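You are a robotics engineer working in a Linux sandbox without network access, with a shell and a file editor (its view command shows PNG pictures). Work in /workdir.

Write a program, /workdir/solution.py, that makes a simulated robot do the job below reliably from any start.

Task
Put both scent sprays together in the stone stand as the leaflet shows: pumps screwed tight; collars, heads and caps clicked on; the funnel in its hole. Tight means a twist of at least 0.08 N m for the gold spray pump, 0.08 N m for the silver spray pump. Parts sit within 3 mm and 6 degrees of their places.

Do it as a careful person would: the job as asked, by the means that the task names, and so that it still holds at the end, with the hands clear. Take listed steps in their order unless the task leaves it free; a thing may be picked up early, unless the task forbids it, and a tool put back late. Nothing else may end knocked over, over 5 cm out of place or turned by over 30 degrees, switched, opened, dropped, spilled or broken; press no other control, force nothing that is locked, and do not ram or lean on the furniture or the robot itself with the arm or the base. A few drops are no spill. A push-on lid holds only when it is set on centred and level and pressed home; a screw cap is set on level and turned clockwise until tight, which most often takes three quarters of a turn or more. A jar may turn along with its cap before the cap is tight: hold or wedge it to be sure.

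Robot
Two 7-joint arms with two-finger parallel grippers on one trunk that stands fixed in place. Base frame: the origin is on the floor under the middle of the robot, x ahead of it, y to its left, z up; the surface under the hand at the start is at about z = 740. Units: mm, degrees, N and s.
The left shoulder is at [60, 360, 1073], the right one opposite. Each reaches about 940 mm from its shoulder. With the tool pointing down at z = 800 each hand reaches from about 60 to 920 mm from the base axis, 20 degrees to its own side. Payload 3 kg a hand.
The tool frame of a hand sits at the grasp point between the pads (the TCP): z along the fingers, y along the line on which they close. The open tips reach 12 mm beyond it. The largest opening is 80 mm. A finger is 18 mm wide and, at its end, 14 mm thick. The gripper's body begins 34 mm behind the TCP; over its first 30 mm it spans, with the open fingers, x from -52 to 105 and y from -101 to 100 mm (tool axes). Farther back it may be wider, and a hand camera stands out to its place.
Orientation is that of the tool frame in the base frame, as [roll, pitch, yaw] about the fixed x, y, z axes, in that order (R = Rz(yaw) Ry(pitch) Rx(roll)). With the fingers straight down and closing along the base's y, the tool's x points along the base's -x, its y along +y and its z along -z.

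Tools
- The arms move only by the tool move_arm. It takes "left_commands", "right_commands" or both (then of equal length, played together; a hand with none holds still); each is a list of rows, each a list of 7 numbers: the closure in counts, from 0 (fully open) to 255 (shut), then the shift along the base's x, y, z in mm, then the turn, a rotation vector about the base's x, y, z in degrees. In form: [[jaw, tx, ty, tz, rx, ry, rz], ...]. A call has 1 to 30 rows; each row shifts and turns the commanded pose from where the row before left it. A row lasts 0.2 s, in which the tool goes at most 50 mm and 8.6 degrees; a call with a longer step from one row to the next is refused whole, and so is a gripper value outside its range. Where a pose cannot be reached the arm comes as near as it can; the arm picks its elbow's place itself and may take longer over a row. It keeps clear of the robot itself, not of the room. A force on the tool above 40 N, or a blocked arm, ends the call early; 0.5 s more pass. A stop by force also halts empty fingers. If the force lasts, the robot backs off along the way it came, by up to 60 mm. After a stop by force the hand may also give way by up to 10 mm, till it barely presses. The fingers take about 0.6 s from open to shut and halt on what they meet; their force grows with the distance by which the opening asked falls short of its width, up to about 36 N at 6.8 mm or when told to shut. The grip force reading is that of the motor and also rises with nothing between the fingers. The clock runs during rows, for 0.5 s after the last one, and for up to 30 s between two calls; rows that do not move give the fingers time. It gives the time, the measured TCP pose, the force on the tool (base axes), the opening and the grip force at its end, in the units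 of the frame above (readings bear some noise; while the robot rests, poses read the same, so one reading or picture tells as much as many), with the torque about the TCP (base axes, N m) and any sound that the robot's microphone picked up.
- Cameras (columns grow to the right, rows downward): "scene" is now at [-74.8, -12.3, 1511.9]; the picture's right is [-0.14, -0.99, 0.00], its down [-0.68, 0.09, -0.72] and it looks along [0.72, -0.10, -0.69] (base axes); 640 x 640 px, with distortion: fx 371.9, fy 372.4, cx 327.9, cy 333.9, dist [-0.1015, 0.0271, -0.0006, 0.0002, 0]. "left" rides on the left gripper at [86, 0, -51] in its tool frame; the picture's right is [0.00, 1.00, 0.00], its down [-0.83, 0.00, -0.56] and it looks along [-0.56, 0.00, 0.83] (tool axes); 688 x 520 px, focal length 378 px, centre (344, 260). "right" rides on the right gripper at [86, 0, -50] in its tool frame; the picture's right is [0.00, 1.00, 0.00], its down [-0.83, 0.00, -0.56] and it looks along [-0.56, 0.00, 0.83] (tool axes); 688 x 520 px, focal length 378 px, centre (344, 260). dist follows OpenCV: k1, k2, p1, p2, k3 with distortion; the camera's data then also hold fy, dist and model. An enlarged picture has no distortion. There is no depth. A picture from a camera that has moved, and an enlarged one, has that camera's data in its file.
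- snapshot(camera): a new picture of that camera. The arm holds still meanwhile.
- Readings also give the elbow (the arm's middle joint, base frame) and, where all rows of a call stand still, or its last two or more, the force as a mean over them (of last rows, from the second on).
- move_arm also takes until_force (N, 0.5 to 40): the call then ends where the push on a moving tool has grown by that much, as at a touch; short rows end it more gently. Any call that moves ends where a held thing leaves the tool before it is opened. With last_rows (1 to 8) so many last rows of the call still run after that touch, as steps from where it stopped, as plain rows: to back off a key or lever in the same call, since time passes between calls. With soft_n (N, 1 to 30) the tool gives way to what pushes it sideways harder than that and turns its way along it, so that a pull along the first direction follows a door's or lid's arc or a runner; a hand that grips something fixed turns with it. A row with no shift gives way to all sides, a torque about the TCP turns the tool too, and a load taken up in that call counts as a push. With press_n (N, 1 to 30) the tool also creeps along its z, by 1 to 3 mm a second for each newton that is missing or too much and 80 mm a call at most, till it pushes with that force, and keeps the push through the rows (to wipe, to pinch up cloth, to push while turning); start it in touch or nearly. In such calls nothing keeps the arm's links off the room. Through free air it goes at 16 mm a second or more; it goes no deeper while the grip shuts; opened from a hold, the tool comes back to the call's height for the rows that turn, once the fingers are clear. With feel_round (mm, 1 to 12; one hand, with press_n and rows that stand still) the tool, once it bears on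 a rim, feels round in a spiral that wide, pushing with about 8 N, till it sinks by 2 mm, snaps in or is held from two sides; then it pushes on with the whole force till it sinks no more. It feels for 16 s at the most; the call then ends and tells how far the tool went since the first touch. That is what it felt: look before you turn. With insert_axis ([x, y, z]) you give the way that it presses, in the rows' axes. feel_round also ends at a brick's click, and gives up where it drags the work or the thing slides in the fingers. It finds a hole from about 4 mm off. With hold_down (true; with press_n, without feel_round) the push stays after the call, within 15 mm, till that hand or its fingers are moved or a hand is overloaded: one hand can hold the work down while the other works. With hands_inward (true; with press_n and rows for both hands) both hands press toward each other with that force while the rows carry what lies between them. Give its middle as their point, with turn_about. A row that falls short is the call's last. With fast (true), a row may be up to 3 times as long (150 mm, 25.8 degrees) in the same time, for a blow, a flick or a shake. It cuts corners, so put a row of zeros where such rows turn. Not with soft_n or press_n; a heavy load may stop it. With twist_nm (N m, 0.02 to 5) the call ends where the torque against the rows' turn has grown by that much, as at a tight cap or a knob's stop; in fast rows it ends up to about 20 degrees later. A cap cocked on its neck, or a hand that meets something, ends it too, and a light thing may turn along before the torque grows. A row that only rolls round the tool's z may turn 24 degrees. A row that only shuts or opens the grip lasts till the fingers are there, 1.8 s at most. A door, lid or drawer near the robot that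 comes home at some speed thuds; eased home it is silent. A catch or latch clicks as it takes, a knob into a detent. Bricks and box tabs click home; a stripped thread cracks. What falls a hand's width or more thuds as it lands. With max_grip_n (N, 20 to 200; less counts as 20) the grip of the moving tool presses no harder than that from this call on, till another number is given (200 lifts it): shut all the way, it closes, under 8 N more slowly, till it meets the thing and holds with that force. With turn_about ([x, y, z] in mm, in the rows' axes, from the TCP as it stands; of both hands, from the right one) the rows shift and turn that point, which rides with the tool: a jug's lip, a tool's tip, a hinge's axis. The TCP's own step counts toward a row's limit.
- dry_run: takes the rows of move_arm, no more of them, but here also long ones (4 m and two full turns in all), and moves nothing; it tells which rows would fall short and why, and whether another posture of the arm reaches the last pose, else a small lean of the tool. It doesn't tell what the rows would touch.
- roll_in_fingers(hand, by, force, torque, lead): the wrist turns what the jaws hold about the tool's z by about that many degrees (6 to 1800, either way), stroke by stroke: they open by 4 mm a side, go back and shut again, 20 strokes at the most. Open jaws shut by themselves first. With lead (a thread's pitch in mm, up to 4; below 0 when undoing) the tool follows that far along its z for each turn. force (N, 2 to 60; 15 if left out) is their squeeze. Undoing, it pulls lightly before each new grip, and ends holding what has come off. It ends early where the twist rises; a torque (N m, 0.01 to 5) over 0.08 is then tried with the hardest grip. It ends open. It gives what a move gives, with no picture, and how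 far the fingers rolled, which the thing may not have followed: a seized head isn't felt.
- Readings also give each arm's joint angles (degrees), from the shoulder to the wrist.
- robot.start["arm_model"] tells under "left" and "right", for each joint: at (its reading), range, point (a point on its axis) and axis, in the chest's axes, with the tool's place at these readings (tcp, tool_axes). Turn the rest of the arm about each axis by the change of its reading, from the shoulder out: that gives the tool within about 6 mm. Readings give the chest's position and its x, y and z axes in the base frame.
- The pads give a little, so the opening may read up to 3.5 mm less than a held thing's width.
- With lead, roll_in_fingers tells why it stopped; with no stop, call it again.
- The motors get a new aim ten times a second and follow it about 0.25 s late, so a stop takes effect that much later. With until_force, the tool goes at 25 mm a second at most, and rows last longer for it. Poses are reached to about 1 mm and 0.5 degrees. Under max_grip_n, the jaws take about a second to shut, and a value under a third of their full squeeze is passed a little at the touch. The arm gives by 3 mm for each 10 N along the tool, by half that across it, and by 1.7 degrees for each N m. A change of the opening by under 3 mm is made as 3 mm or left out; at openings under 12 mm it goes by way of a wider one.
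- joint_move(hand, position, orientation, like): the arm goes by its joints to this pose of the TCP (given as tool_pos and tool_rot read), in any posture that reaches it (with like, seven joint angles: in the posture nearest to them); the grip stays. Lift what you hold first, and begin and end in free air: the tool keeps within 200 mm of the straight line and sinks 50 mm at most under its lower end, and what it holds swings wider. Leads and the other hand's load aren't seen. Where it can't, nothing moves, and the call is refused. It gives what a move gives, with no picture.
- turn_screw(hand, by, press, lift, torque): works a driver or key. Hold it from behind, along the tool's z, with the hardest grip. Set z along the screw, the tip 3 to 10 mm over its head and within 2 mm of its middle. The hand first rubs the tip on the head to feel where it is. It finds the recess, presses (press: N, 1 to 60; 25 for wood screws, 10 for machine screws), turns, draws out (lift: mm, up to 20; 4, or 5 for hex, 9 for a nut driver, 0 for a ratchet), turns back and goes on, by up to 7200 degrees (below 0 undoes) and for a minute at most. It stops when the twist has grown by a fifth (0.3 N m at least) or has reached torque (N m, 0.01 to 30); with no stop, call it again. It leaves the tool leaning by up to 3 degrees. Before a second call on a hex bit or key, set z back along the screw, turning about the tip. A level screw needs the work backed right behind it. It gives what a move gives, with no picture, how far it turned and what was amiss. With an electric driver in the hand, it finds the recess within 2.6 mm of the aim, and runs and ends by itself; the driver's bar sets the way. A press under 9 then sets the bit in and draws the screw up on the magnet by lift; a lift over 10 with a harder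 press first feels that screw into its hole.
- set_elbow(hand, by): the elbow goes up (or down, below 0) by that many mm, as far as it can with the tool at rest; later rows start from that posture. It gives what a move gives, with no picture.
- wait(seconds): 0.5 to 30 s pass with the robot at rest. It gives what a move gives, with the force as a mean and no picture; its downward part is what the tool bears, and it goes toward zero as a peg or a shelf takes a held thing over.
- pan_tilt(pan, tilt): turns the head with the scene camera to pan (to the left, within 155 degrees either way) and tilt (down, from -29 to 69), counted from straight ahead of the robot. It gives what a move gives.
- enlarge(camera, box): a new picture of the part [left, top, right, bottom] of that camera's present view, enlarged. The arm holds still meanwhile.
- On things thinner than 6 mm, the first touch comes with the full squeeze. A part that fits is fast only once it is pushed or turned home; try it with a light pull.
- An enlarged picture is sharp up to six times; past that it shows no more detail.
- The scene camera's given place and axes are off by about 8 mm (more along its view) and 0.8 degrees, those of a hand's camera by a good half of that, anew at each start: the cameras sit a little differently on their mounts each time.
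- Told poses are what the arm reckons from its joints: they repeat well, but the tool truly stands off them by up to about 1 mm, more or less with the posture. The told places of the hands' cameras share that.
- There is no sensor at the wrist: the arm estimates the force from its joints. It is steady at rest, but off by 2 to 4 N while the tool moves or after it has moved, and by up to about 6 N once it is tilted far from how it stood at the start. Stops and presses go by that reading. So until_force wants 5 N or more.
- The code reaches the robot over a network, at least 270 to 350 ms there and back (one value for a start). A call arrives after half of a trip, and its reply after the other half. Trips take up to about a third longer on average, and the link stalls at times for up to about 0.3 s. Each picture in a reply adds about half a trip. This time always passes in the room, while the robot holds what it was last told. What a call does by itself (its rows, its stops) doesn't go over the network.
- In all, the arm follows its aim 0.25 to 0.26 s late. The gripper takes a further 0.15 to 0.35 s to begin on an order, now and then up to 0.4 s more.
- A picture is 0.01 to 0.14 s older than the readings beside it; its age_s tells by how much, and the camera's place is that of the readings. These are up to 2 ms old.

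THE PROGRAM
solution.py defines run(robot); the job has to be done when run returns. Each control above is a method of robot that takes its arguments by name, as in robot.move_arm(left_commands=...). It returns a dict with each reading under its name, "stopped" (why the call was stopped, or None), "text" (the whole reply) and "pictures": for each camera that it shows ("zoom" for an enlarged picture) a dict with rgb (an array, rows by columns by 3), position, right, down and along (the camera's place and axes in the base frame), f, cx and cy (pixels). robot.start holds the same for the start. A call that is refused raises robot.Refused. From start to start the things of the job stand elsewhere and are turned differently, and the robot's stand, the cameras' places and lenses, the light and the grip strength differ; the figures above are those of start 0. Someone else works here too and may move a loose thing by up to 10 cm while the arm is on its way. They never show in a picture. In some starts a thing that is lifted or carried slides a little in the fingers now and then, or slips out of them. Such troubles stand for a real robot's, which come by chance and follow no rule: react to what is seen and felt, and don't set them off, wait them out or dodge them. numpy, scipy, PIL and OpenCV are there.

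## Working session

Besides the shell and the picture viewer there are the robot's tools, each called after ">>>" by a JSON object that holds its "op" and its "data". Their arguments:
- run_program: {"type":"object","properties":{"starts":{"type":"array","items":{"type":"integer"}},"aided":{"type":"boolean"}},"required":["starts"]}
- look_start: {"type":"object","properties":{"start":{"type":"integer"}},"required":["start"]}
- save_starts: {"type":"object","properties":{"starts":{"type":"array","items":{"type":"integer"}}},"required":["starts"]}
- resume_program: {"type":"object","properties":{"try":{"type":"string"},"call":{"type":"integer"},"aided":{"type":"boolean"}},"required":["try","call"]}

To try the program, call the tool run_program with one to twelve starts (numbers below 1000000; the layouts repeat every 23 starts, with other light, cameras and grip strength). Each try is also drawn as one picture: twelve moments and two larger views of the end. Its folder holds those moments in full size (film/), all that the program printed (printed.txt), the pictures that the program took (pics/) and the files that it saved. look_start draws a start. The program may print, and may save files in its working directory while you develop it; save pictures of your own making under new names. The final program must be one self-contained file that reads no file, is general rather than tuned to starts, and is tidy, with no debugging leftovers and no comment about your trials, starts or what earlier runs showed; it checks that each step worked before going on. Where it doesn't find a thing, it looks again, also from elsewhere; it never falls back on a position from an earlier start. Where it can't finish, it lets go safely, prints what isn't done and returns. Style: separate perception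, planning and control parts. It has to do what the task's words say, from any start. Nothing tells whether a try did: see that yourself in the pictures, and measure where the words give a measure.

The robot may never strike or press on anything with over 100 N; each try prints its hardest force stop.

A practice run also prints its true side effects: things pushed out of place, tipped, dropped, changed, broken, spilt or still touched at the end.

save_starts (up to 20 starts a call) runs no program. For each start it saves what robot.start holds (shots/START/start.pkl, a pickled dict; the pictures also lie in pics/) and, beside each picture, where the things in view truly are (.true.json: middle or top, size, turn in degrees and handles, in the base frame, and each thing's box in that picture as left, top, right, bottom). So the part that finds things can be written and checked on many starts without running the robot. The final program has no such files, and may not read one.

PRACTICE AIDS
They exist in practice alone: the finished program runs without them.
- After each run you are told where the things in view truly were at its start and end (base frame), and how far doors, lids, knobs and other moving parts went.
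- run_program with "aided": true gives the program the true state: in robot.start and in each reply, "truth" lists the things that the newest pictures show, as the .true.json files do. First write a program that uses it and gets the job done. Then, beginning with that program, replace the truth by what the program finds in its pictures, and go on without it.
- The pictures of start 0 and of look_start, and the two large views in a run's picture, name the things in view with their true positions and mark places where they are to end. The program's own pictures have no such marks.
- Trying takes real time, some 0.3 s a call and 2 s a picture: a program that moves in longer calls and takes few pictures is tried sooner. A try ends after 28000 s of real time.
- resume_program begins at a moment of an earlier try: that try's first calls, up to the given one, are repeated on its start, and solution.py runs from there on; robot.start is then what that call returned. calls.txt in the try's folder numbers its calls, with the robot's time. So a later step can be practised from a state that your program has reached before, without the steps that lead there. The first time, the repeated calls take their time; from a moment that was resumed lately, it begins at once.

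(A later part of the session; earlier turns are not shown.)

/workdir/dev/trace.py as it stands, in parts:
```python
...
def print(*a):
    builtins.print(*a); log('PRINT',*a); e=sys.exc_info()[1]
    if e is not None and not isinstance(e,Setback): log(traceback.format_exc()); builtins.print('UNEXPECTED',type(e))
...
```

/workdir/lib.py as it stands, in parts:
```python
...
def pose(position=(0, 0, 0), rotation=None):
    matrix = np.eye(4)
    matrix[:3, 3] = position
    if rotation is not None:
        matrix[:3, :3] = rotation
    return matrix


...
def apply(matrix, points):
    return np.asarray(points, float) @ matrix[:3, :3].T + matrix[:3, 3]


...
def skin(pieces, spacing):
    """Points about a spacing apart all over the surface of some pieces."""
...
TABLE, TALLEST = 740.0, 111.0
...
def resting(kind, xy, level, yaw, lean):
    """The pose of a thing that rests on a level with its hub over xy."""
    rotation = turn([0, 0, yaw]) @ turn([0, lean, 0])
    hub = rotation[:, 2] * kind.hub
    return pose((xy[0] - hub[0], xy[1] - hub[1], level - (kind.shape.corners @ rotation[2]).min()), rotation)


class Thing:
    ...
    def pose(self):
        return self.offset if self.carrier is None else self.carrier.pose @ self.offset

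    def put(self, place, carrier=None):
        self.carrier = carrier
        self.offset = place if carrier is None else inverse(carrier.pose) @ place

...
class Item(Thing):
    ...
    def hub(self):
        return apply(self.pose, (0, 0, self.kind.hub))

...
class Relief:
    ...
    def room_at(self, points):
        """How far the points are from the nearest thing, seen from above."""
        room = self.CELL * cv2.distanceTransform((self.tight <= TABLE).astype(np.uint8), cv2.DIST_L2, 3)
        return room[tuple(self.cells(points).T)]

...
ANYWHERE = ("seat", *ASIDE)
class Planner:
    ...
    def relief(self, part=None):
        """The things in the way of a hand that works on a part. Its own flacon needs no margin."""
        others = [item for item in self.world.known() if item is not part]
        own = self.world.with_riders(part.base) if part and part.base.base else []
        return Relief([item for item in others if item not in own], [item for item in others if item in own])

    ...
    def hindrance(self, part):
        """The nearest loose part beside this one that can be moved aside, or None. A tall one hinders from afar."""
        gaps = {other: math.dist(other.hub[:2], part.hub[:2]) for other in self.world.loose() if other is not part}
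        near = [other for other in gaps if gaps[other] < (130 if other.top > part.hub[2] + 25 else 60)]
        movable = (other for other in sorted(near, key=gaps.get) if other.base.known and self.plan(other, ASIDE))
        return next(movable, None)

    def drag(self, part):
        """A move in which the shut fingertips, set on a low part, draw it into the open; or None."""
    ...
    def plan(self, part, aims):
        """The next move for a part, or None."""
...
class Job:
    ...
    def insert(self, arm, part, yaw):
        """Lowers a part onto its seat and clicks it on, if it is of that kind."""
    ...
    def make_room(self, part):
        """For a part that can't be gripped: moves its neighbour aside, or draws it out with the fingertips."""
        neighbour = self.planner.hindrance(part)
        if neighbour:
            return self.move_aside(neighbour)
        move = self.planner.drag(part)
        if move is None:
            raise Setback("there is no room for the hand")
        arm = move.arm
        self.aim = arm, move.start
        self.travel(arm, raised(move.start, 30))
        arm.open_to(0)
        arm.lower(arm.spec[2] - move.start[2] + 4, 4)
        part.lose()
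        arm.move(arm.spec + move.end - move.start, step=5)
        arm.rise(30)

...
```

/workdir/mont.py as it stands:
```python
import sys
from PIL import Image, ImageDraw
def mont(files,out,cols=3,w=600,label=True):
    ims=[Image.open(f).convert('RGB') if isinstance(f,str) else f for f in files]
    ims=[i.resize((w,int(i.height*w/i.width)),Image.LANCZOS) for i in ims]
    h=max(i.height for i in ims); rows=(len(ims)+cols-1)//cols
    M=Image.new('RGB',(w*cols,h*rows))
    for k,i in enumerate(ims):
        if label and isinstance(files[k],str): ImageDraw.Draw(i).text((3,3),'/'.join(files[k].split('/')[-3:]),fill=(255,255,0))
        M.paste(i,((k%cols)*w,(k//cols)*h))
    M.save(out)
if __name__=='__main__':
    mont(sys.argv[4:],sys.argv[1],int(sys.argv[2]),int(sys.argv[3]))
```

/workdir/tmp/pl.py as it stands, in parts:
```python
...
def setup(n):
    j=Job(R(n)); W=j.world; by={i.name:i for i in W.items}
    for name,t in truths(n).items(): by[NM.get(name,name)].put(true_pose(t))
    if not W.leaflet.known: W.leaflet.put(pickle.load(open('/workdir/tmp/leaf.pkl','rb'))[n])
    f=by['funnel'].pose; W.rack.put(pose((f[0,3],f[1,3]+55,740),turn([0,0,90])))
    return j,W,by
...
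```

>>> {"op": "run_program", "data": {"starts": [93,96,97,99,100,101,102,103,104,105,106,107]}}

```text
start 93: the program ran to its end; ended at 894 s after 493 calls; force stops 0; side effects: none; picture: runs/044_start93/film.png
truly, at the start (base frame, mm): stone stand middle [650.0, 65.0, 753.0], turned -95.0 degrees; pink flacon middle [618.0, 256.0, 777.0], turned 23.0 degrees; blue flacon middle [730.0, 230.0, 777.0], turned -123.0 degrees; little funnel middle [735.0, -225.0, 800.0], turned -90.0 degrees; gold spray pump middle [574.0, -85.0, 751.0], turned -47.0 degrees; gold collar middle [737.0, 333.0, 747.0], turned -24.0 degrees; gold spray head middle [572.0, -191.0, 748.0], turned 161.0 degrees; red flacon cap middle [483.0, 71.0, 758.0], turned 81.0 degrees; silver spray pump middle [749.0, -30.0, 751.0], turned 34.0 degrees; silver collar middle [743.0, 130.0, 747.0], turned 63.0 degrees; silver spray head middle [639.0, -223.0, 748.0], turned 168.0 degrees; blue flacon cap middle [741.0, 70.0, 758.0], turned 80.0 degrees; scent spray leaflet middle [933.0, 131.0, 873.0], turned -100.0 degrees
truly, at the end (base frame, mm): stone stand middle [651.0, 65.0, 753.0], turned -95.0 degrees; pink flacon middle [656.0, 117.0, 785.0], turned -5.0 degrees; blue flacon middle [650.0, 47.0, 785.0], turned 175.0 degrees; little funnel middle [644.0, -5.0, 768.0], turned -60.0 degrees; gold collar middle [656.0, 117.0, 818.0], turned -42.0 degrees; red flacon cap middle [656.0, 117.0, 833.0], turned 95.0 degrees; silver spray pump middle [650.0, 47.0, 798.0], turned 60.0 degrees; silver collar middle [650.0, 47.0, 818.0], turned 19.0 degrees; silver spray head middle [650.0, 47.0, 835.0], turned -147.0 degrees; blue flacon cap middle [650.0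, 47.0, 833.0], turned -175.0 degrees
Both sprays are put together.

start 96: the program ran to its end; ended at 931 s after 543 calls; force stops 0; side effects: none; picture: runs/044_start96/film.png
truly, at the start (base frame, mm): stone stand middle [455.0, 39.0, 753.0], turned 89.0 degrees; pink flacon middle [540.0, 366.0, 777.0], turned -123.0 degrees; blue flacon middle [695.0, 389.0, 777.0], turned 143.0 degrees; little funnel middle [735.0, -275.0, 800.0], turned -90.0 degrees; gold spray pump middle [668.0, 109.0, 751.0], turned -17.0 degrees; gold collar middle [654.0, 255.0, 747.0], turned 70.0 degrees; gold spray head middle [574.0, 116.0, 748.0], turned 54.0 degrees; red flacon cap middle [644.0, -254.0, 758.0], turned 130.0 degrees; silver spray pump middle [712.0, 18.0, 751.0], turned 168.0 degrees; silver collar middle [786.0, 27.0, 747.0], turned 172.0 degrees; silver spray head middle [618.0, -58.0, 748.0], turned 97.0 degrees; blue flacon cap middle [816.0, -204.0, 758.0], turned -38.0 degrees
truly, at the end (base frame, mm): stone stand middle [455.0, 38.0, 753.0], turned 89.0 degrees; pink flacon middle [455.0, -14.0, 785.0], turned 179.0 degrees; blue flacon middle [457.0, 56.0, 785.0], turned 179.0 degrees; little funnel middle [457.0, 108.0, 768.0], turned -77.0 degrees; gold collar middle [455.0, -14.0, 818.0], turned 40.0 degrees; red flacon cap middle [455.0, -14.0, 833.0], turned -170.0 degrees; silver spray pump middle [457.0, 56.0, 798.0], turned 150.0 degrees; silver collar middle [457.0, 56.0, 818.0], turned 129.0 degrees; silver spray head middle [457.0, 56.0, 835.0], turned 87.0 degrees; blue flacon cap middle [457.0, 56.0, 833.0], turned 68.0 degrees
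blue flacon: it slipped out of the fingers
blue cap: it isn't between the fingers
Both sprays are put together.

start 97: the program ran to its end; ended at 919 s after 501 calls; force stops 0; side effects: none; picture: runs/044_start97/film.png
truly, at the start (base frame, mm): stone stand middle [484.0, -87.0, 753.0], turned -90.0 degrees; pink flacon middle [618.0, 23.0, 777.0], turned -126.0 degrees; blue flacon middle [530.0, 248.0, 777.0], turned 102.0 degrees; little funnel middle [735.0, -325.0, 800.0], turned -90.0 degrees; gold spray pump middle [618.0, 172.0, 751.0], turned -151.0 degrees; gold collar middle [714.0, 406.0, 747.0], turned 67.0 degrees; gold spray head middle [673.0, 80.0, 748.0], turned -29.0 degrees; red flacon cap middle [598.0, -99.0, 758.0], turned -99.0 degrees; silver spray pump middle [664.0, -242.0, 751.0], turned 44.0 degrees; silver collar middle [659.0, 288.0, 747.0], turned -77.0 degrees; silver spray head middle [581.0, 103.0, 748.0], turned -49.0 degrees; blue flacon cap middle [530.0, -331.0, 758.0], turned 149.0 degrees
truly, at the end (base frame, mm): stone stand middle [485.0, -87.0, 753.0], turned -90.0 degrees; pink flacon middle [486.0, -35.0, 785.0], turned -90.0 degrees; blue flacon middle [485.0, -105.0, 785.0], turned 90.0 degrees; little funnel middle [485.0, -157.0, 768.0], turned 122.0 degrees; gold spray pump middle [486.0, -35.0, 798.0], turned -119.0 degrees; gold collar middle [486.0, -35.0, 818.0], turned 16.0 degrees; gold spray head middle [486.0, -35.0, 836.0], turned -45.0 degrees; red flacon cap middle [486.0, -35.0, 833.0], turned -144.0 degrees; silver collar middle [485.0, -105.0, 818.0], turned -133.0 degrees; blue flacon cap middle [485.0, -105.0, 833.0], turned 179.0 degrees
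Both sprays are put together.

start 99: the program ran to its end; ended at 954 s after 517 calls; force stops 0; side effects: none; picture: runs/044_start99/film.png
truly, at the start (base frame, mm): stone stand middle [508.0, 64.0, 753.0], turned 171.0 degrees; pink flacon middle [627.0, 188.0, 777.0], turned -7.0 degrees; blue flacon middle [769.0, 370.0, 777.0], turned 16.0 degrees; little funnel middle [785.0, -275.0, 800.0], turned -90.0 degrees; gold spray pump middle [673.0, 44.0, 751.0], turned 113.0 degrees; gold collar middle [711.0, 133.0, 747.0], turned 90.0 degrees; gold spray head middle [733.0, -21.0, 748.0], turned 132.0 degrees; red flacon cap middle [686.0, -158.0, 758.0], turned 78.0 degrees; silver spray pump middle [767.0, 53.0, 751.0], turned 62.0 degrees; silver collar middle [707.0, 340.0, 747.0], turned 144.0 degrees; silver spray head middle [590.0, -19.0, 748.0], turned -173.0 degrees; blue flacon cap middle [712.0, -71.0, 758.0], turned -123.0 degrees
truly, at the end (base frame, mm): stone stand middle [509.0, 64.0, 753.0], turned 171.0 degrees; pink flacon middle [561.0, 56.0, 785.0], turned -9.0 degrees; blue flacon middle [491.0, 66.0, 785.0], turned 81.0 degrees; little funnel middle [440.0, 75.0, 768.0], turned -119.0 degrees; gold spray pump middle [561.0, 56.0, 798.0], turned 119.0 degrees; gold collar middle [561.0, 56.0, 818.0], turned 76.0 degrees; gold spray head middle [561.0, 56.0, 835.0], turned 149.0 degrees; red flacon cap middle [561.0, 56.0, 833.0], turned 154.0 degrees; silver spray pump middle [491.0, 66.0, 798.0], turned 90.0 degrees; silver collar middle [491.0, 66.0, 818.0], turned 113.0 degrees; silver spray head middle [491.0, 66.0, 835.0], turned -159.0 degrees; blue flacon cap middle [491.0, 66.0, 833.0],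 turned -122.0 degrees
silver pump: it isn't between the fingers
Both sprays are put together.

start 100: the program ran to its end; ended at 895 s after 482 calls; force stops 0; side effects: none; picture: runs/044_start100/film.png
truly, at the start (base frame, mm): stone stand middle [711.0, 71.0, 753.0], turned 171.0 degrees; pink flacon middle [596.0, 232.0, 777.0], turned 72.0 degrees; blue flacon middle [733.0, 296.0, 777.0], turned 102.0 degrees; little funnel middle [735.0, -225.0, 800.0], turned -90.0 degrees; gold spray pump middle [518.0, 71.0, 751.0], turned -146.0 degrees; gold collar middle [438.0, 232.0, 747.0], turned 109.0 degrees; gold spray head middle [518.0, 284.0, 748.0], turned 38.0 degrees; red flacon cap middle [626.0, -237.0, 758.0], turned 92.0 degrees; silver spray pump middle [567.0, -45.0, 751.0], turned -103.0 degrees; silver collar middle [790.0, 233.0, 747.0], turned -36.0 degrees; silver spray head middle [738.0, 164.0, 748.0], turned -110.0 degrees; blue flacon cap middle [780.0, -71.0, 758.0], turned -5.0 degrees
truly, at the end (base frame, mm): stone stand middle [711.0, 70.0, 753.0], turned 171.0 degrees; pink flacon middle [762.0, 62.0, 785.0], turned 171.0 degrees; blue flacon middle [694.0, 73.0, 785.0], turned 171.0 degrees; little funnel middle [735.0, -225.0, 800.0], turned -90.0 degrees; gold spray pump middle [762.0, 62.0, 798.0], turned -90.0 degrees; gold collar middle [762.0, 62.0, 818.0], turned -12.0 degrees; gold spray head middle [763.0, 62.0, 835.0], turned 132.0 degrees; red flacon cap middle [762.0, 62.0, 833.0], turned 106.0 degrees; silver spray pump middle [694.0, 73.0, 798.0], turned -30.0 degrees; silver collar middle [694.0, 73.0, 818.0], turned -69.0 degrees; silver spray head middle [694.0, 73.0,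 835.0], turned -124.0 degrees; blue flacon cap middle [793.0, -12.0, 758.0], turned -6.0 degrees
blue cap: there is no room for the hand
blue cap: there is no room for the hand
blue cap: there is no room for the hand
blue cap: there is no room for the hand
blue cap: there is no room for the hand
blue cap: there is no room for the hand
blue cap: there is no room for the hand
blue cap: there is no room for the hand
blue cap: there is no room for the hand
blue cap: there is no room for the hand
blue cap: there is no room for the hand
blue cap: there is no room for the hand
blue cap: there is no room for the hand
Not done: blue cap, funnel

start 101: the program ran to its end; ended at 1023 s after 566 calls; force stops 0; side effects: none; picture: runs/044_start101/film.png
truly, at the start (base frame, mm): stone stand middle [719.0, 164.0, 753.0], turned 25.0 degrees; pink flacon middle [714.0, 43.0, 777.0], turned -74.0 degrees; blue flacon middle [671.0, 349.0, 777.0], turned 81.0 degrees; little funnel middle [785.0, -275.0, 800.0], turned -90.0 degrees; gold spray pump middle [705.0, -147.0, 751.0], turned 111.0 degrees; gold collar middle [748.0, 339.0, 747.0], turned -106.0 degrees; gold spray head middle [600.0, -72.0, 748.0], turned 13.0 degrees; red flacon cap middle [702.0, -56.0, 758.0], turned 8.0 degrees; silver spray pump middle [767.0, -83.0, 751.0], turned -107.0 degrees; silver collar middle [537.0, 135.0, 747.0], turned -3.0 degrees; silver spray head middle [619.0, 1.0, 748.0], turned 12.0 degrees; blue flacon cap middle [546.0, -334.0, 758.0], turned 153.0 degrees
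truly, at the end (base frame, mm): stone stand middle [719.0, 164.0, 753.0], turned 25.0 degrees; pink flacon middle [672.0, 141.0, 785.0], turned -65.0 degrees; blue flacon middle [735.0, 171.0, 785.0], turned -65.0 degrees; little funnel middle [782.0, 193.0, 768.0], turned 107.0 degrees; gold collar middle [672.0, 141.0, 818.0], turned -121.0 degrees; red flacon cap middle [672.0, 141.0, 833.0], turned -8.0 degrees; silver collar middle [735.0, 171.0, 818.0], turned -4.0 degrees; blue flacon cap middle [735.0, 171.0, 833.0], turned 108.0 degrees
Both sprays are put together.

start 102: the program ran to its end; ended at 931 s after 516 calls; force stops 0; side effects: none; picture: runs/044_start102/film.png
truly, at the start (base frame, mm): stone stand middle [621.0, 208.0, 753.0], turned 0.0 degrees; pink flacon middle [676.0, 298.0, 777.0], turned -126.0 degrees; blue flacon middle [446.0, 204.0, 777.0], turned 56.0 degrees; little funnel middle [735.0, -175.0, 800.0], turned -90.0 degrees; gold spray pump middle [456.0, -28.0, 751.0], turned 147.0 degrees; gold collar middle [753.0, 331.0, 747.0], turned -120.0 degrees; gold spray head middle [564.0, -197.0, 748.0], turned 128.0 degrees; red flacon cap middle [657.0, -196.0, 758.0], turned -97.0 degrees; silver spray pump middle [635.0, -117.0, 751.0], turned -57.0 degrees; silver collar middle [709.0, 414.0, 747.0], turned -167.0 degrees; silver spray head middle [632.0, 24.0, 748.0], turned -111.0 degrees; blue flacon cap middle [693.0, 98.0, 758.0], turned -158.0 degrees
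truly, at the end (base frame, mm): stone stand middle [620.0, 208.0, 753.0], turned 0.0 degrees; pink flacon middle [569.0, 207.0, 785.0], turned 180.0 degrees; blue flacon middle [638.0, 207.0, 785.0], turned 90.0 degrees; little funnel middle [690.0, 208.0, 768.0], turned 150.0 degrees; gold collar middle [569.0, 207.0, 818.0], turned -136.0 degrees; red flacon cap middle [569.0, 207.0, 833.0], turned -97.0 degrees; silver collar middle [638.0, 207.0, 818.0], turned 178.0 degrees; blue flacon cap middle [638.0, 207.0, 833.0], turned -159.0 degrees
Both sprays are put together.

start 103: the program ran to its end; ended at 891 s after 490 calls; force stops 0; side effects: none; picture: runs/044_start103/film.png
truly, at the start (base frame, mm): stone stand middle [719.0, 83.0, 753.0], turned -82.0 degrees; pink flacon middle [822.0, 185.0, 777.0], turned -41.0 degrees; blue flacon middle [839.0, 298.0, 777.0], turned -100.0 degrees; little funnel middle [785.0, -225.0, 800.0], turned -90.0 degrees; gold spray pump middle [834.0, -23.0, 751.0], turned -102.0 degrees; gold collar middle [513.0, 284.0, 747.0], turned 141.0 degrees; gold spray head middle [638.0, 135.0, 748.0], turned -151.0 degrees; red flacon cap middle [682.0, -138.0, 758.0], turned 139.0 degrees; silver spray pump middle [588.0, -3.0, 751.0], turned 111.0 degrees; silver collar middle [693.0, 274.0, 747.0], turned 174.0 degrees; silver spray head middle [518.0, -54.0, 748.0], turned 67.0 degrees; blue flacon cap middle [718.0, -221.0, 758.0], turned -159.0 degrees
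truly, at the end (base frame, mm): stone stand middle [719.0, 83.0, 753.0], turned -82.0 degrees; pink flacon middle [712.0, 135.0, 785.0], turned -82.0 degrees; blue flacon middle [722.0, 65.0, 785.0], turned -82.0 degrees; little funnel middle [729.0, 14.0, 768.0], turned -75.0 degrees; gold spray pump middle [712.0, 135.0, 798.0], turned -75.0 degrees; gold collar middle [712.0, 135.0, 818.0], turned -143.0 degrees; gold spray head middle [712.0, 135.0, 835.0], turned 149.0 degrees; red flacon cap middle [712.0, 135.0, 833.0], turned 125.0 degrees; silver spray pump middle [722.0, 65.0, 798.0], turned 44.0 degrees; silver collar middle [722.0, 65.0, 818.0], turned 173.0 degrees; silver spray head middle [722.0, 65.0, 835.0], turned 83.0 degrees; blue flacon cap middle [722.0, 65.0, 833.0], turned -144.0 degrees
Both sprays are put together.

start 104: the program ran to its end; ended at 898 s after 506 calls; force stops 0; side effects: none; picture: runs/044_start104/film.png
truly, at the start (base frame, mm): stone stand middle [692.0, -50.0, 753.0], turned 2.0 degrees; pink flacon middle [731.0, 39.0, 777.0], turned 179.0 degrees; blue flacon middle [809.0, 138.0, 777.0], turned 59.0 degrees; little funnel middle [735.0, -275.0, 800.0], turned -90.0 degrees; gold spray pump middle [678.0, 105.0, 751.0], turned -81.0 degrees; gold collar middle [732.0, 142.0, 747.0], turned -157.0 degrees; gold spray head middle [647.0, 212.0, 748.0], turned 33.0 degrees; red flacon cap middle [523.0, 34.0, 758.0], turned 21.0 degrees; silver collar middle [656.0, 427.0, 747.0], turned -91.0 degrees; silver spray head middle [535.0, 83.0, 748.0], turned -9.0 degrees; blue flacon cap middle [908.0, -170.0, 758.0], turned 95.0 degrees
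truly, at the end (base frame, mm): stone stand middle [692.0, -50.0, 753.0], turned 2.0 degrees; pink flacon middle [641.0, -52.0, 785.0], turned 92.0 degrees; blue flacon middle [711.0, -50.0, 785.0], turned 2.0 degrees; little funnel middle [762.0, -48.0, 768.0], turned 136.0 degrees; gold spray pump middle [641.0, -52.0, 798.0], turned 31.0 degrees; gold collar middle [641.0, -52.0, 818.0], turned -173.0 degrees; gold spray head middle [641.0, -52.0, 835.0], turned 18.0 degrees; red flacon cap middle [641.0, -52.0, 833.0], turned 6.0 degrees; silver spray pump middle [711.0, -50.0, 798.0], turned -77.0 degrees; silver collar middle [711.0, -50.0, 818.0], turned -91.0 degrees; blue flacon cap middle [711.0, -50.0, 833.0], turned 171.0 degrees
Both sprays are put together.

start 105: the program ran to its end; ended at 934 s after 493 calls; force stops 0; side effects: none; picture: runs/044_start105/film.png
truly, at the start (base frame, mm): stone stand middle [709.0, -14.0, 753.0], turned -141.0 degrees; pink flacon middle [855.0, 323.0, 777.0], turned -125.0 degrees; blue flacon middle [663.0, 202.0, 777.0], turned 172.0 degrees; little funnel middle [735.0, -275.0, 800.0], turned -90.0 degrees; gold spray pump middle [566.0, -345.0, 751.0], turned 68.0 degrees; gold collar middle [675.0, 265.0, 747.0], turned 164.0 degrees; gold spray head middle [802.0, 111.0, 748.0], turned 40.0 degrees; red flacon cap middle [490.0, -168.0, 758.0], turned 35.0 degrees; silver spray pump middle [537.0, 116.0, 751.0], turned -75.0 degrees; silver collar middle [581.0, 214.0, 747.0], turned 28.0 degrees; silver spray head middle [820.0, 272.0, 748.0], turned 22.0 degrees; blue flacon cap middle [492.0, 10.0, 758.0], turned -90.0 degrees
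truly, at the end (base frame, mm): stone stand middle [709.0, -14.0, 753.0], turned -141.0 degrees; pink flacon middle [750.0, 19.0, 785.0], turned -140.0 degrees; blue flacon middle [696.0, -25.0, 785.0], turned 129.0 degrees; little funnel middle [655.0, -58.0, 768.0], turned -36.0 degrees; gold collar middle [750.0, 19.0, 818.0], turned 179.0 degrees; red flacon cap middle [750.0, 19.0, 833.0], turned 81.0 degrees; silver spray pump middle [696.0, -25.0, 798.0], turned -45.0 degrees; silver collar middle [696.0, -25.0, 818.0], turned 58.0 degrees; silver spray head middle [696.0, -25.0, 835.0], turned -8.0 degrees; blue flacon cap middle [696.0, -25.0, 833.0], turned -15.0 degrees
Both sprays are put together.

start 106: the program ran to its end; ended at 1046 s after 595 calls; force stops 0; side effects: none; picture: runs/044_start106/film.png
truly, at the start (base frame, mm): stone stand middle [633.0, 63.0, 753.0], turned -171.0 degrees; pink flacon middle [684.0, 333.0, 777.0], turned 98.0 degrees; blue flacon middle [910.0, 430.0, 777.0], turned 28.0 degrees; little funnel middle [785.0, -125.0, 800.0], turned -90.0 degrees; gold spray pump middle [808.0, 265.0, 751.0], turned 52.0 degrees; gold collar middle [592.0, 262.0, 747.0], turned -132.0 degrees; gold spray head middle [533.0, 268.0, 748.0], turned -129.0 degrees; red flacon cap middle [496.0, -14.0, 758.0], turned -73.0 degrees; silver spray pump middle [653.0, -75.0, 751.0], turned 93.0 degrees; silver collar middle [476.0, 356.0, 747.0], turned -125.0 degrees; silver spray head middle [688.0, -121.0, 748.0], turned -89.0 degrees; blue flacon cap middle [706.0, -40.0, 758.0], turned 48.0 degrees
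truly, at the end (base frame, mm): stone stand middle [633.0, 63.0, 753.0], turned -171.0 degrees; pink flacon middle [685.0, 71.0, 785.0], turned 99.0 degrees; blue flacon middle [616.0, 60.0, 785.0], turned 9.0 degrees; little funnel middle [564.0, 52.0, 768.0], turned -90.0 degrees; gold spray pump middle [685.0, 71.0, 798.0], turned -89.0 degrees; gold collar middle [685.0, 71.0, 818.0], turned -150.0 degrees; gold spray head middle [685.0, 71.0, 835.0], turned -145.0 degrees; red flacon cap middle [685.0, 71.0, 833.0], turned -71.0 degrees; silver spray pump middle [616.0, 60.0, 798.0], turned -30.0 degrees; silver collar middle [616.0, 60.0, 818.0], turned -170.0 degrees; silver spray head middle [616.0, 60.0, 835.0], turned -41.0 degrees; blue flacon cap middle [616.0, 60.0, 833.0], turned 48.0 degrees
blue flacon: there is no room for the hand
blue flacon: there is no room for the hand
blue flacon: there is no room for the hand
blue flacon: the blue flacon isn't where it was
red cap: it slipped out of the fingers
red cap: it slipped out of the fingers
Both sprays are put together.

start 107: the program ran to its end; ended at 1123 s after 631 calls; force stops 0; side effects: none; picture: runs/044_start107/film.png
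truly, at the start (base frame, mm): stone stand middle [764.0, 240.0, 753.0], turned 90.0 degrees; pink flacon middle [563.0, 348.0, 777.0], turned -98.0 degrees; blue flacon middle [815.0, 404.0, 777.0], turned -58.0 degrees; little funnel middle [785.0, -125.0, 800.0], turned -90.0 degrees; gold spray pump middle [675.0, 94.0, 751.0], turned -139.0 degrees; gold collar middle [444.0, 286.0, 747.0], turned -139.0 degrees; gold spray head middle [668.0, -190.0, 748.0], turned 115.0 degrees; red flacon cap middle [600.0, 165.0, 758.0], turned 57.0 degrees; silver spray pump middle [676.0, 181.0, 751.0], turned 52.0 degrees; silver collar middle [642.0, 263.0, 747.0], turned -79.0 degrees; silver spray head middle [670.0, 311.0, 748.0], turned 138.0 degrees; blue flacon cap middle [506.0, 113.0, 758.0], turned 155.0 degrees
truly, at the end (base frame, mm): stone stand middle [764.0, 240.0, 753.0], turned 90.0 degrees; pink flacon middle [764.0, 188.0, 785.0], turned 1.0 degrees; blue flacon middle [765.0, 258.0, 785.0], turned -179.0 degrees; little funnel middle [765.0, 310.0, 768.0], turned -106.0 degrees; gold collar middle [764.0, 188.0, 818.0], turned 102.0 degrees; red flacon cap middle [764.0, 188.0, 833.0], turned 120.0 degrees; silver collar middle [765.0, 258.0, 818.0], turned -63.0 degrees; blue flacon cap middle [765.0, 258.0, 833.0], turned 169.0 degrees
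red cap: it slipped out of the fingers
red cap: it slipped out of the fingers
Both sprays are put together.
```

```bash
cd /workdir && ls runs/044_start100 runs/044_start100/film; ls runs/044_start100/pics | tail -20; tail -40 runs/044_start100/calls.txt | cut -c1-200; for s in 8 31 54; do grep -h "^leaflet" runs/0*_start$s/log.txt | head -1; done; for s in 14 37 60; do grep -h "^leaflet" runs/0*_start$s/log.txt | head -1; done
```

```text
runs/044_start100:
calls.txt
film
film.png
pics
printed.txt
solution.py

runs/044_start100/film:
00_0s.png
01_22s.png
02_58s.png
03_86s.png
04_111s.png
05_138s.png
06_199s.png
07_323s.png
08_404s.png
09_568s.png
10_774s.png
11_895s.png
502_zoom.json
502_zoom.png
503_zoom.json
503_zoom.png
506_zoom.json
506_zoom.png
509_zoom.json
509_zoom.png
512_zoom.json
512_zoom.png
516_zoom.json
516_zoom.png
519_zoom.json
519_zoom.png
522_zoom.json
522_zoom.png
525_zoom.json
525_zoom.png
528_zoom.json
528_zoom.png
443 818.6 s dry_run
444 821.5 s move_arm
445 821.8 s snapshot
446 822.6 s enlarge
447 825.7 s dry_run
448 827.9 s move_arm
449 828.1 s snapshot
450 828.8 s enlarge
451 829.9 s enlarge
452 835.0 s dry_run
453 836.0 s move_arm
454 836.3 s snapshot
455 836.9 s enlarge
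456 837.9 s enlarge
457 840.9 s dry_run
458 842.7 s move_arm
459 843.1 s enlarge
460 843.7 s dry_run
461 846.8 s move_arm
462 847.1 s enlarge
463 853.8 s dry_run
464 856.6 s move_arm
465 856.9 s enlarge
466 862.0 s dry_run
467 863.1 s move_arm
468 863.5 s enlarge
469 866.1 s dry_run
470 867.8 s move_arm
471 868.1 s enlarge
472 868.6 s dry_run
473 871.7 s move_arm
474 872.0 s enlarge
475 878.3 s dry_run
476 881.0 s move_arm
477 881.4 s enlarge
478 886.5 s dry_run
479 887.6 s move_arm
480 888.0 s enlarge
481 890.7 s dry_run
482 895.0 s move_arm
leaflet 0.73 [949.6, 88.9, 740.7] lean 0.0 hd -2.1  
leaflet 0.77 [947.0, 82.9, 739.3] lean 0.0 hd -2.3  
leaflet 0.76 [947.2, 84.7, 740.1] lean 0.0 hd -2.6  
leaflet 0.68 [988.7, 164.0, 740.2] lean 0.0 hd 3.1  
leaflet 0.76 [989.4, 162.2, 740.1] lean 0.0 hd 3.1  
leaflet 0.78 [987.0, 164.1, 740.1] lean 0.0 hd 3.2  
```

View /workdir/runs/044_start100/film.png

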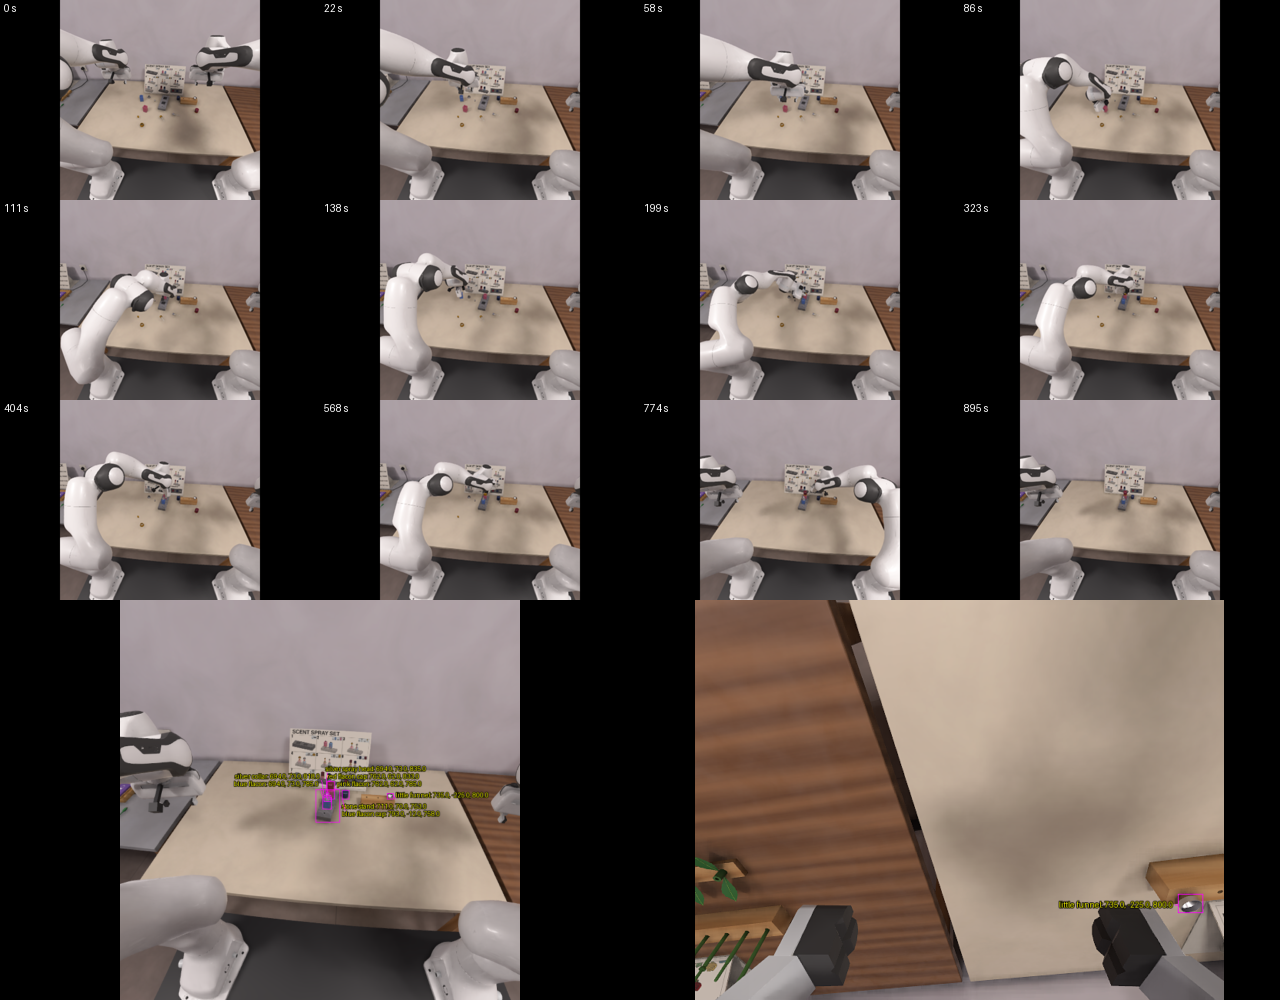

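```bash
cd /workdir && cd runs/044_start100/pics && ls *.png | tail -40 | tr '\n' ' '; cd /workdir; python3 mont.py tmp/m.png 3 560 $(ls runs/044_start100/pics/*_right.png | tail -60 | awk 'NR%20==0') $(ls runs/044_start100/pics/*zoom.png | tail -3); ls tmp/*.py
```

```text
420_zoom.png 426_left.png 427_zoom.png 428_zoom.png 432_zoom.png 434_zoom.png 440_left.png 441_zoom.png 444_zoom.png 446_zoom.png 454_zoom.png 460_right.png 461_zoom.png 462_zoom.png 468_right.png 469_zoom.png 470_zoom.png 474_right.png 475_zoom.png 476_zoom.png 479_zoom.png 482_zoom.png 485_zoom.png 489_zoom.png 492_right.png 493_zoom.png 496_right.png 497_zoom.png 498_zoom.png 501_right.png 502_zoom.png 503_zoom.png 506_zoom.png 509_zoom.png 512_zoom.png 516_zoom.png 519_zoom.png 522_zoom.png 525_zoom.png 528_zoom.png tmp/a.py
tmp/b.py
tmp/ba.py
tmp/c.py
tmp/cal.py
tmp/col.py
tmp/d1.py
tmp/d10.py
tmp/d11.py
tmp/d12.py
tmp/d13.py
tmp/d14.py
tmp/d15.py
tmp/d2.py
tmp/d3.py
tmp/d4.py
tmp/d5.py
tmp/d6.py
tmp/d7.py
tmp/d8.py
tmp/d9.py
tmp/dims.py
tmp/e1.py
tmp/e2.py
tmp/e3.py
tmp/e4.py
tmp/e5.py
tmp/e6.py
tmp/fg.py
tmp/fg2.py
tmp/fg_L.py
tmp/final_candidate_1.py
tmp/final_candidate_2.py
tmp/final_candidate_3.py
tmp/heap.py
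tmp/ins.py
tmp/lib_old.py
tmp/pl.py
tmp/rank.py
tmp/rank2.py
tmp/rec.py
tmp/rec2.py
tmp/rk.py
tmp/rk2.py
tmp/t1.py
tmp/t93.py
tmp/verify.py
tmp/why.py
```

View /workdir/tmp/m.png

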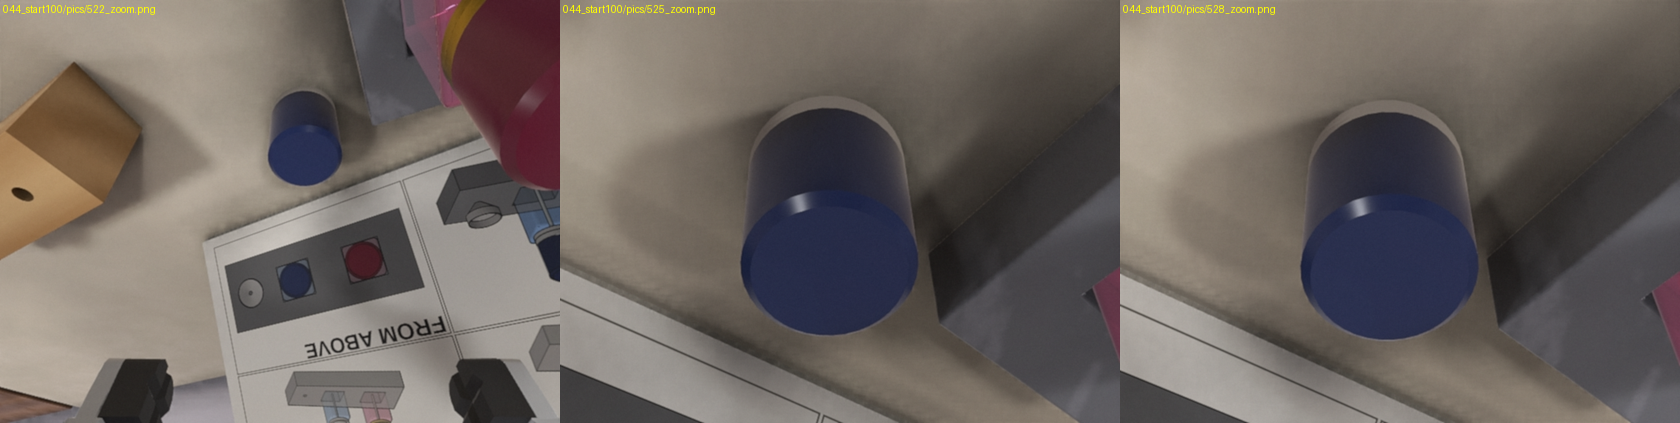

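```bash
cd /workdir && awk '{print $4}' runs/044_start106/calls.txt | sed -n 1,190p | uniq -c | awk '{printf "%s%s ", substr($2,1,3), ($1>1?"x"$1:"")}'; echo; grep -h "plan blue flacon" runs/03[089]_start{37,60}/log.txt | cut -c1-200; cat tmp/why.py | head -50; cat tmp/pl.py | head -60
```

```text
sna enlx2 snax2 enlx2 sna dry mov dry mov sna enlx11 dry mov dry mov sna dry mov dry mov sna enlx2 dryx23 mov sna enlx2 movx3 enl mov enl mov dryx2 movx2 sna enl mov enl mov enl movx5 enl dry movx2 sna dry mov sna dry mov sna enl dryx3 mov sna enlx2 movx3 enl mov dry movx7 dry movx2 joi dryx3 mov sna enlx2 movx3 enl mov dryx2 movx2 sna enl mov enl mov enl movx5 enl dryx3 movx2 sna enlx2 movx3 enl mov dryx2 movx2 sna enl mov enl mov enl movx5 enl dry movx2 joi dryx2 mov enl movx4 
plan blue flacon: NONE (1.9s)
plan blue flacon: NONE (1.0s)
plan blue flacon: NONE 
plan blue flacon: NONE 
plan blue flacon: NONE (1.6s)
plan blue flacon: left away slant 30.0 o[0. 0. 3.] c0.0 start [908.2 433.2 776.5 -30.   30. ] end [ 421.1  141.1  776.6 -135.    30. ] (1.4s)
plan blue flacon: left seat slant -7.5 o[-6.46  0.   52.08] c0.0 start [419.4 138.1 792.8 -77.7  -6.9] end [615.   60.2 800.    9.3  -7.5] 
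plan blue flacon: left seat slant -7.9 o[-7.43 -0.18 51.48] c0.0 start None end [614.3  60.3 799.5   9.3  -7.9] 
import sys; sys.path.insert(0,'/workdir/tmp')
from pl import *
j,W,by=setup(11); p=by['gold pump']
for q in W.parts[:2]: q.put(q.goal,q.base)
grips,fac=pinches_of(p); print(fac[:,3:].round(1).tolist())
rel=j.planner.relief(p)
for g in grips:
    s=g.specs(fac)
    cr=j.planner.crowding(rel,s,g.width+15,fac[:,:3],0)
    for a in j.arms:
        e=a.reach.effort(s); st=np.linalg.norm(a.reach.joints(s)[1]-a.reach.shoulder,axis=1)
        u=rel.gap(a.reach.underside(s),rel.roomy)
        k=st.argmin()
        if st[k]<730 and g.cost>1: print(a.side,g.slant,round(g.cost,1),[(int(s[i,3]),int(st[i]),round(e[i],1),cr[i],int(u[i])) for i in np.flatnonzero(st<730)])
import sys,time; sys.path.insert(0,'/workdir')
from dv import *
NM={'gold spray pump':'gold pump','silver spray pump':'silver pump','gold spray head':'gold head','silver spray head':'silver head','red flacon cap':'red cap','blue flacon cap':'blue cap','little funnel':'funnel','scent spray leaflet':'leaflet'}
class R:
    Refused=KeyError
    def __init__(s,n): s.start=pickle.load(open(f'/workdir/shots/{n}/start.pkl','rb'))
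    def dry_run(s,**k): return {'every row is in reach':1}
def setup(n):
    j=Job(R(n)); W=j.world; by={i.name:i for i in W.items}
    for name,t in truths(n).items(): by[NM.get(name,name)].put(true_pose(t))
    if not W.leaflet.known: W.leaflet.put(pickle.load(open('/workdir/tmp/leaf.pkl','rb'))[n])
    f=by['funnel'].pose; W.rack.put(pose((f[0,3],f[1,3]+55,740),turn([0,0,90])))
    return j,W,by
def play(j,p):
    out=[]
    for k in range(5):
        m=j.planner.plan(p,ANYWHERE)
        if m is None: out.append('NONE'); break
        out.append(f"{m.arm.side[0]}{'' if m.aim=='seat' else ':'+m.aim}({m.start[4]:.0f},{m.end[4]:.0f})")
        if m.aim=='seat': break
        P=hand_pose(m.end)@inverse(hand_pose(m.start))@p.pose
        lean=min(p.kind.leans,key=lambda l:abs(l-lean_of(P))); hub=apply(P,(0,0,p.kind.hub))
        p.put(resting(p.kind,hub[:2],TABLE,heading(P[:3,2]) if 20<lean<160 else heading(P[:3,0]),90 if lean==80 else lean))
    return '>'.join(out)
if __name__=='__main__':
  for n in map(int,sys.argv[1:]):
    j,W,by=setup(n); t=time.time(); out=[]
    if not all(i.known for i in W.items): print(n,'missing',[i.name for i in W.items if not i.known]); continue
    for p in W.parts:
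        out.append(play(j,p)); p.put(p.goal,p.base)
        if 'pump' in p.name:
            m=j.planner.plan(p,ANYWHERE); out[-1]+='+'+(f"{m.arm.side[0]}{m.grip.origin[2]:.0f}" if m else 'NONE')
    print(n,' '.join(out),f'{time.time()-t:.0f}s',flush=True)grep: runs/03[089]_start37/log.txt: No such file or directory
```

```bash
cd /workdir && ls shots | tr '\n' ' '; ls shots/3/pics | head -8; cat > tmp/mc.py <<'EOF'
import sys; sys.path.insert(0,'/workdir/tmp')
from pl import *
from multiprocessing import Pool
def state(n,k,shift):
    j,W,by=setup(n)
    for q in W.parts[:k]: q.put(q.goal,q.base)
    for i,q in enumerate(W.parts):
        if not q.known: q.put(resting(q.kind,(400,300-60*i),TABLE,0,q.kind.leans[0]))
    p=W.parts[k]; p.put(pose((*shift,0))@p.pose)
    return j,W,p
def verdict(j,p):
    m=j.planner.plan(p,ANYWHERE)
    if m: return m.aim,m
    if j.planner.hindrance(p): return 'neighbour',None
    m=j.planner.drag(p)
    return ('drag' if m else 'NONE'),m
def work(n):
    rng=np.random.default_rng(n); out=[]
    for k in range(10):
        got=0
        for _ in range(60):
            a=rng.uniform(0,2*np.pi); s=rng.uniform(40,100)*np.array([np.cos(a),np.sin(a)])
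            j,W,p=state(n,k,s)
            if j.planner.relief(p).room_at(apply(p.pose,skin(p.shape.pieces,6))).min()<10: continue
            got+=1
            if p.hub[0]>640 or math.dist(p.hub[:2],W.stand.hub[:2])<190: v=verdict(j,p)[0]
            else: v='seat'
            out.append((n,k,s,v,p.name,p.hub[:2].round()))
            if got==6: break
    return out
if __name__=='__main__':
    with Pool(2) as P: R=sum(P.map(work,range(23),1),[])
    pickle.dump(R,open('/workdir/tmp/mc.pkl','wb'))
    import collections; print(collections.Counter(r[3] for r in R))
    for r in R:
        if r[3] in('NONE','drag'): print(r[0],*r[3:])
EOF
time OMP_NUM_THREADS=1 python3 tmp/mc.py
```

```text
0 1 10 11 12 13 14 15 16 17 18 19 2 3 4 5 6 7 8 9 000_left.json
000_left.png
000_left.true.json
000_right.json
000_right.png
000_right.true.json
000_scene.json
000_scene.pngmultiprocessing.pool.RemoteTraceback: 
"""
Traceback (most recent call last):
  File "/workdir/tmp/mc.py", line 23, in work
    j,W,p=state(n,k,s)
          ~~~~~^^^^^^^
  File "/workdir/tmp/mc.py", line 5, in state
    j,W,by=setup(n)
           ~~~~~^^^
  File "/workdir/tmp/pl.py", line 9, in setup
    j=Job(R(n)); W=j.world; by={i.name:i for i in W.items}
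          ~^^^
  File "/workdir/tmp/pl.py", line 6, in __init__
    def __init__(s,n): s.start=pickle.load(open(f'/workdir/shots/{n}/start.pkl','rb'))
                                           ~~~~^^^^^^^^^^^^^^^^^^^^^^^^^^^^^^^^^^^^^^
FileNotFoundError: [Errno 2] No such file or directory: '/workdir/shots/20/start.pkl'
"""

The above exception was the direct cause of the following exception:

Traceback (most recent call last):
  File "/workdir/tmp/mc.py", line 32, in <module>
    with Pool(2) as P: R=sum(P.map(work,range(23),1),[])
                             ~~~~~^^^^^^^^^^^^^^^^^^
FileNotFoundError: [Errno 2] No such file or directory: '/workdir/shots/20/start.pkl'

real	4m33.064s
user	8m39.320s
sys	0m8.965s
```

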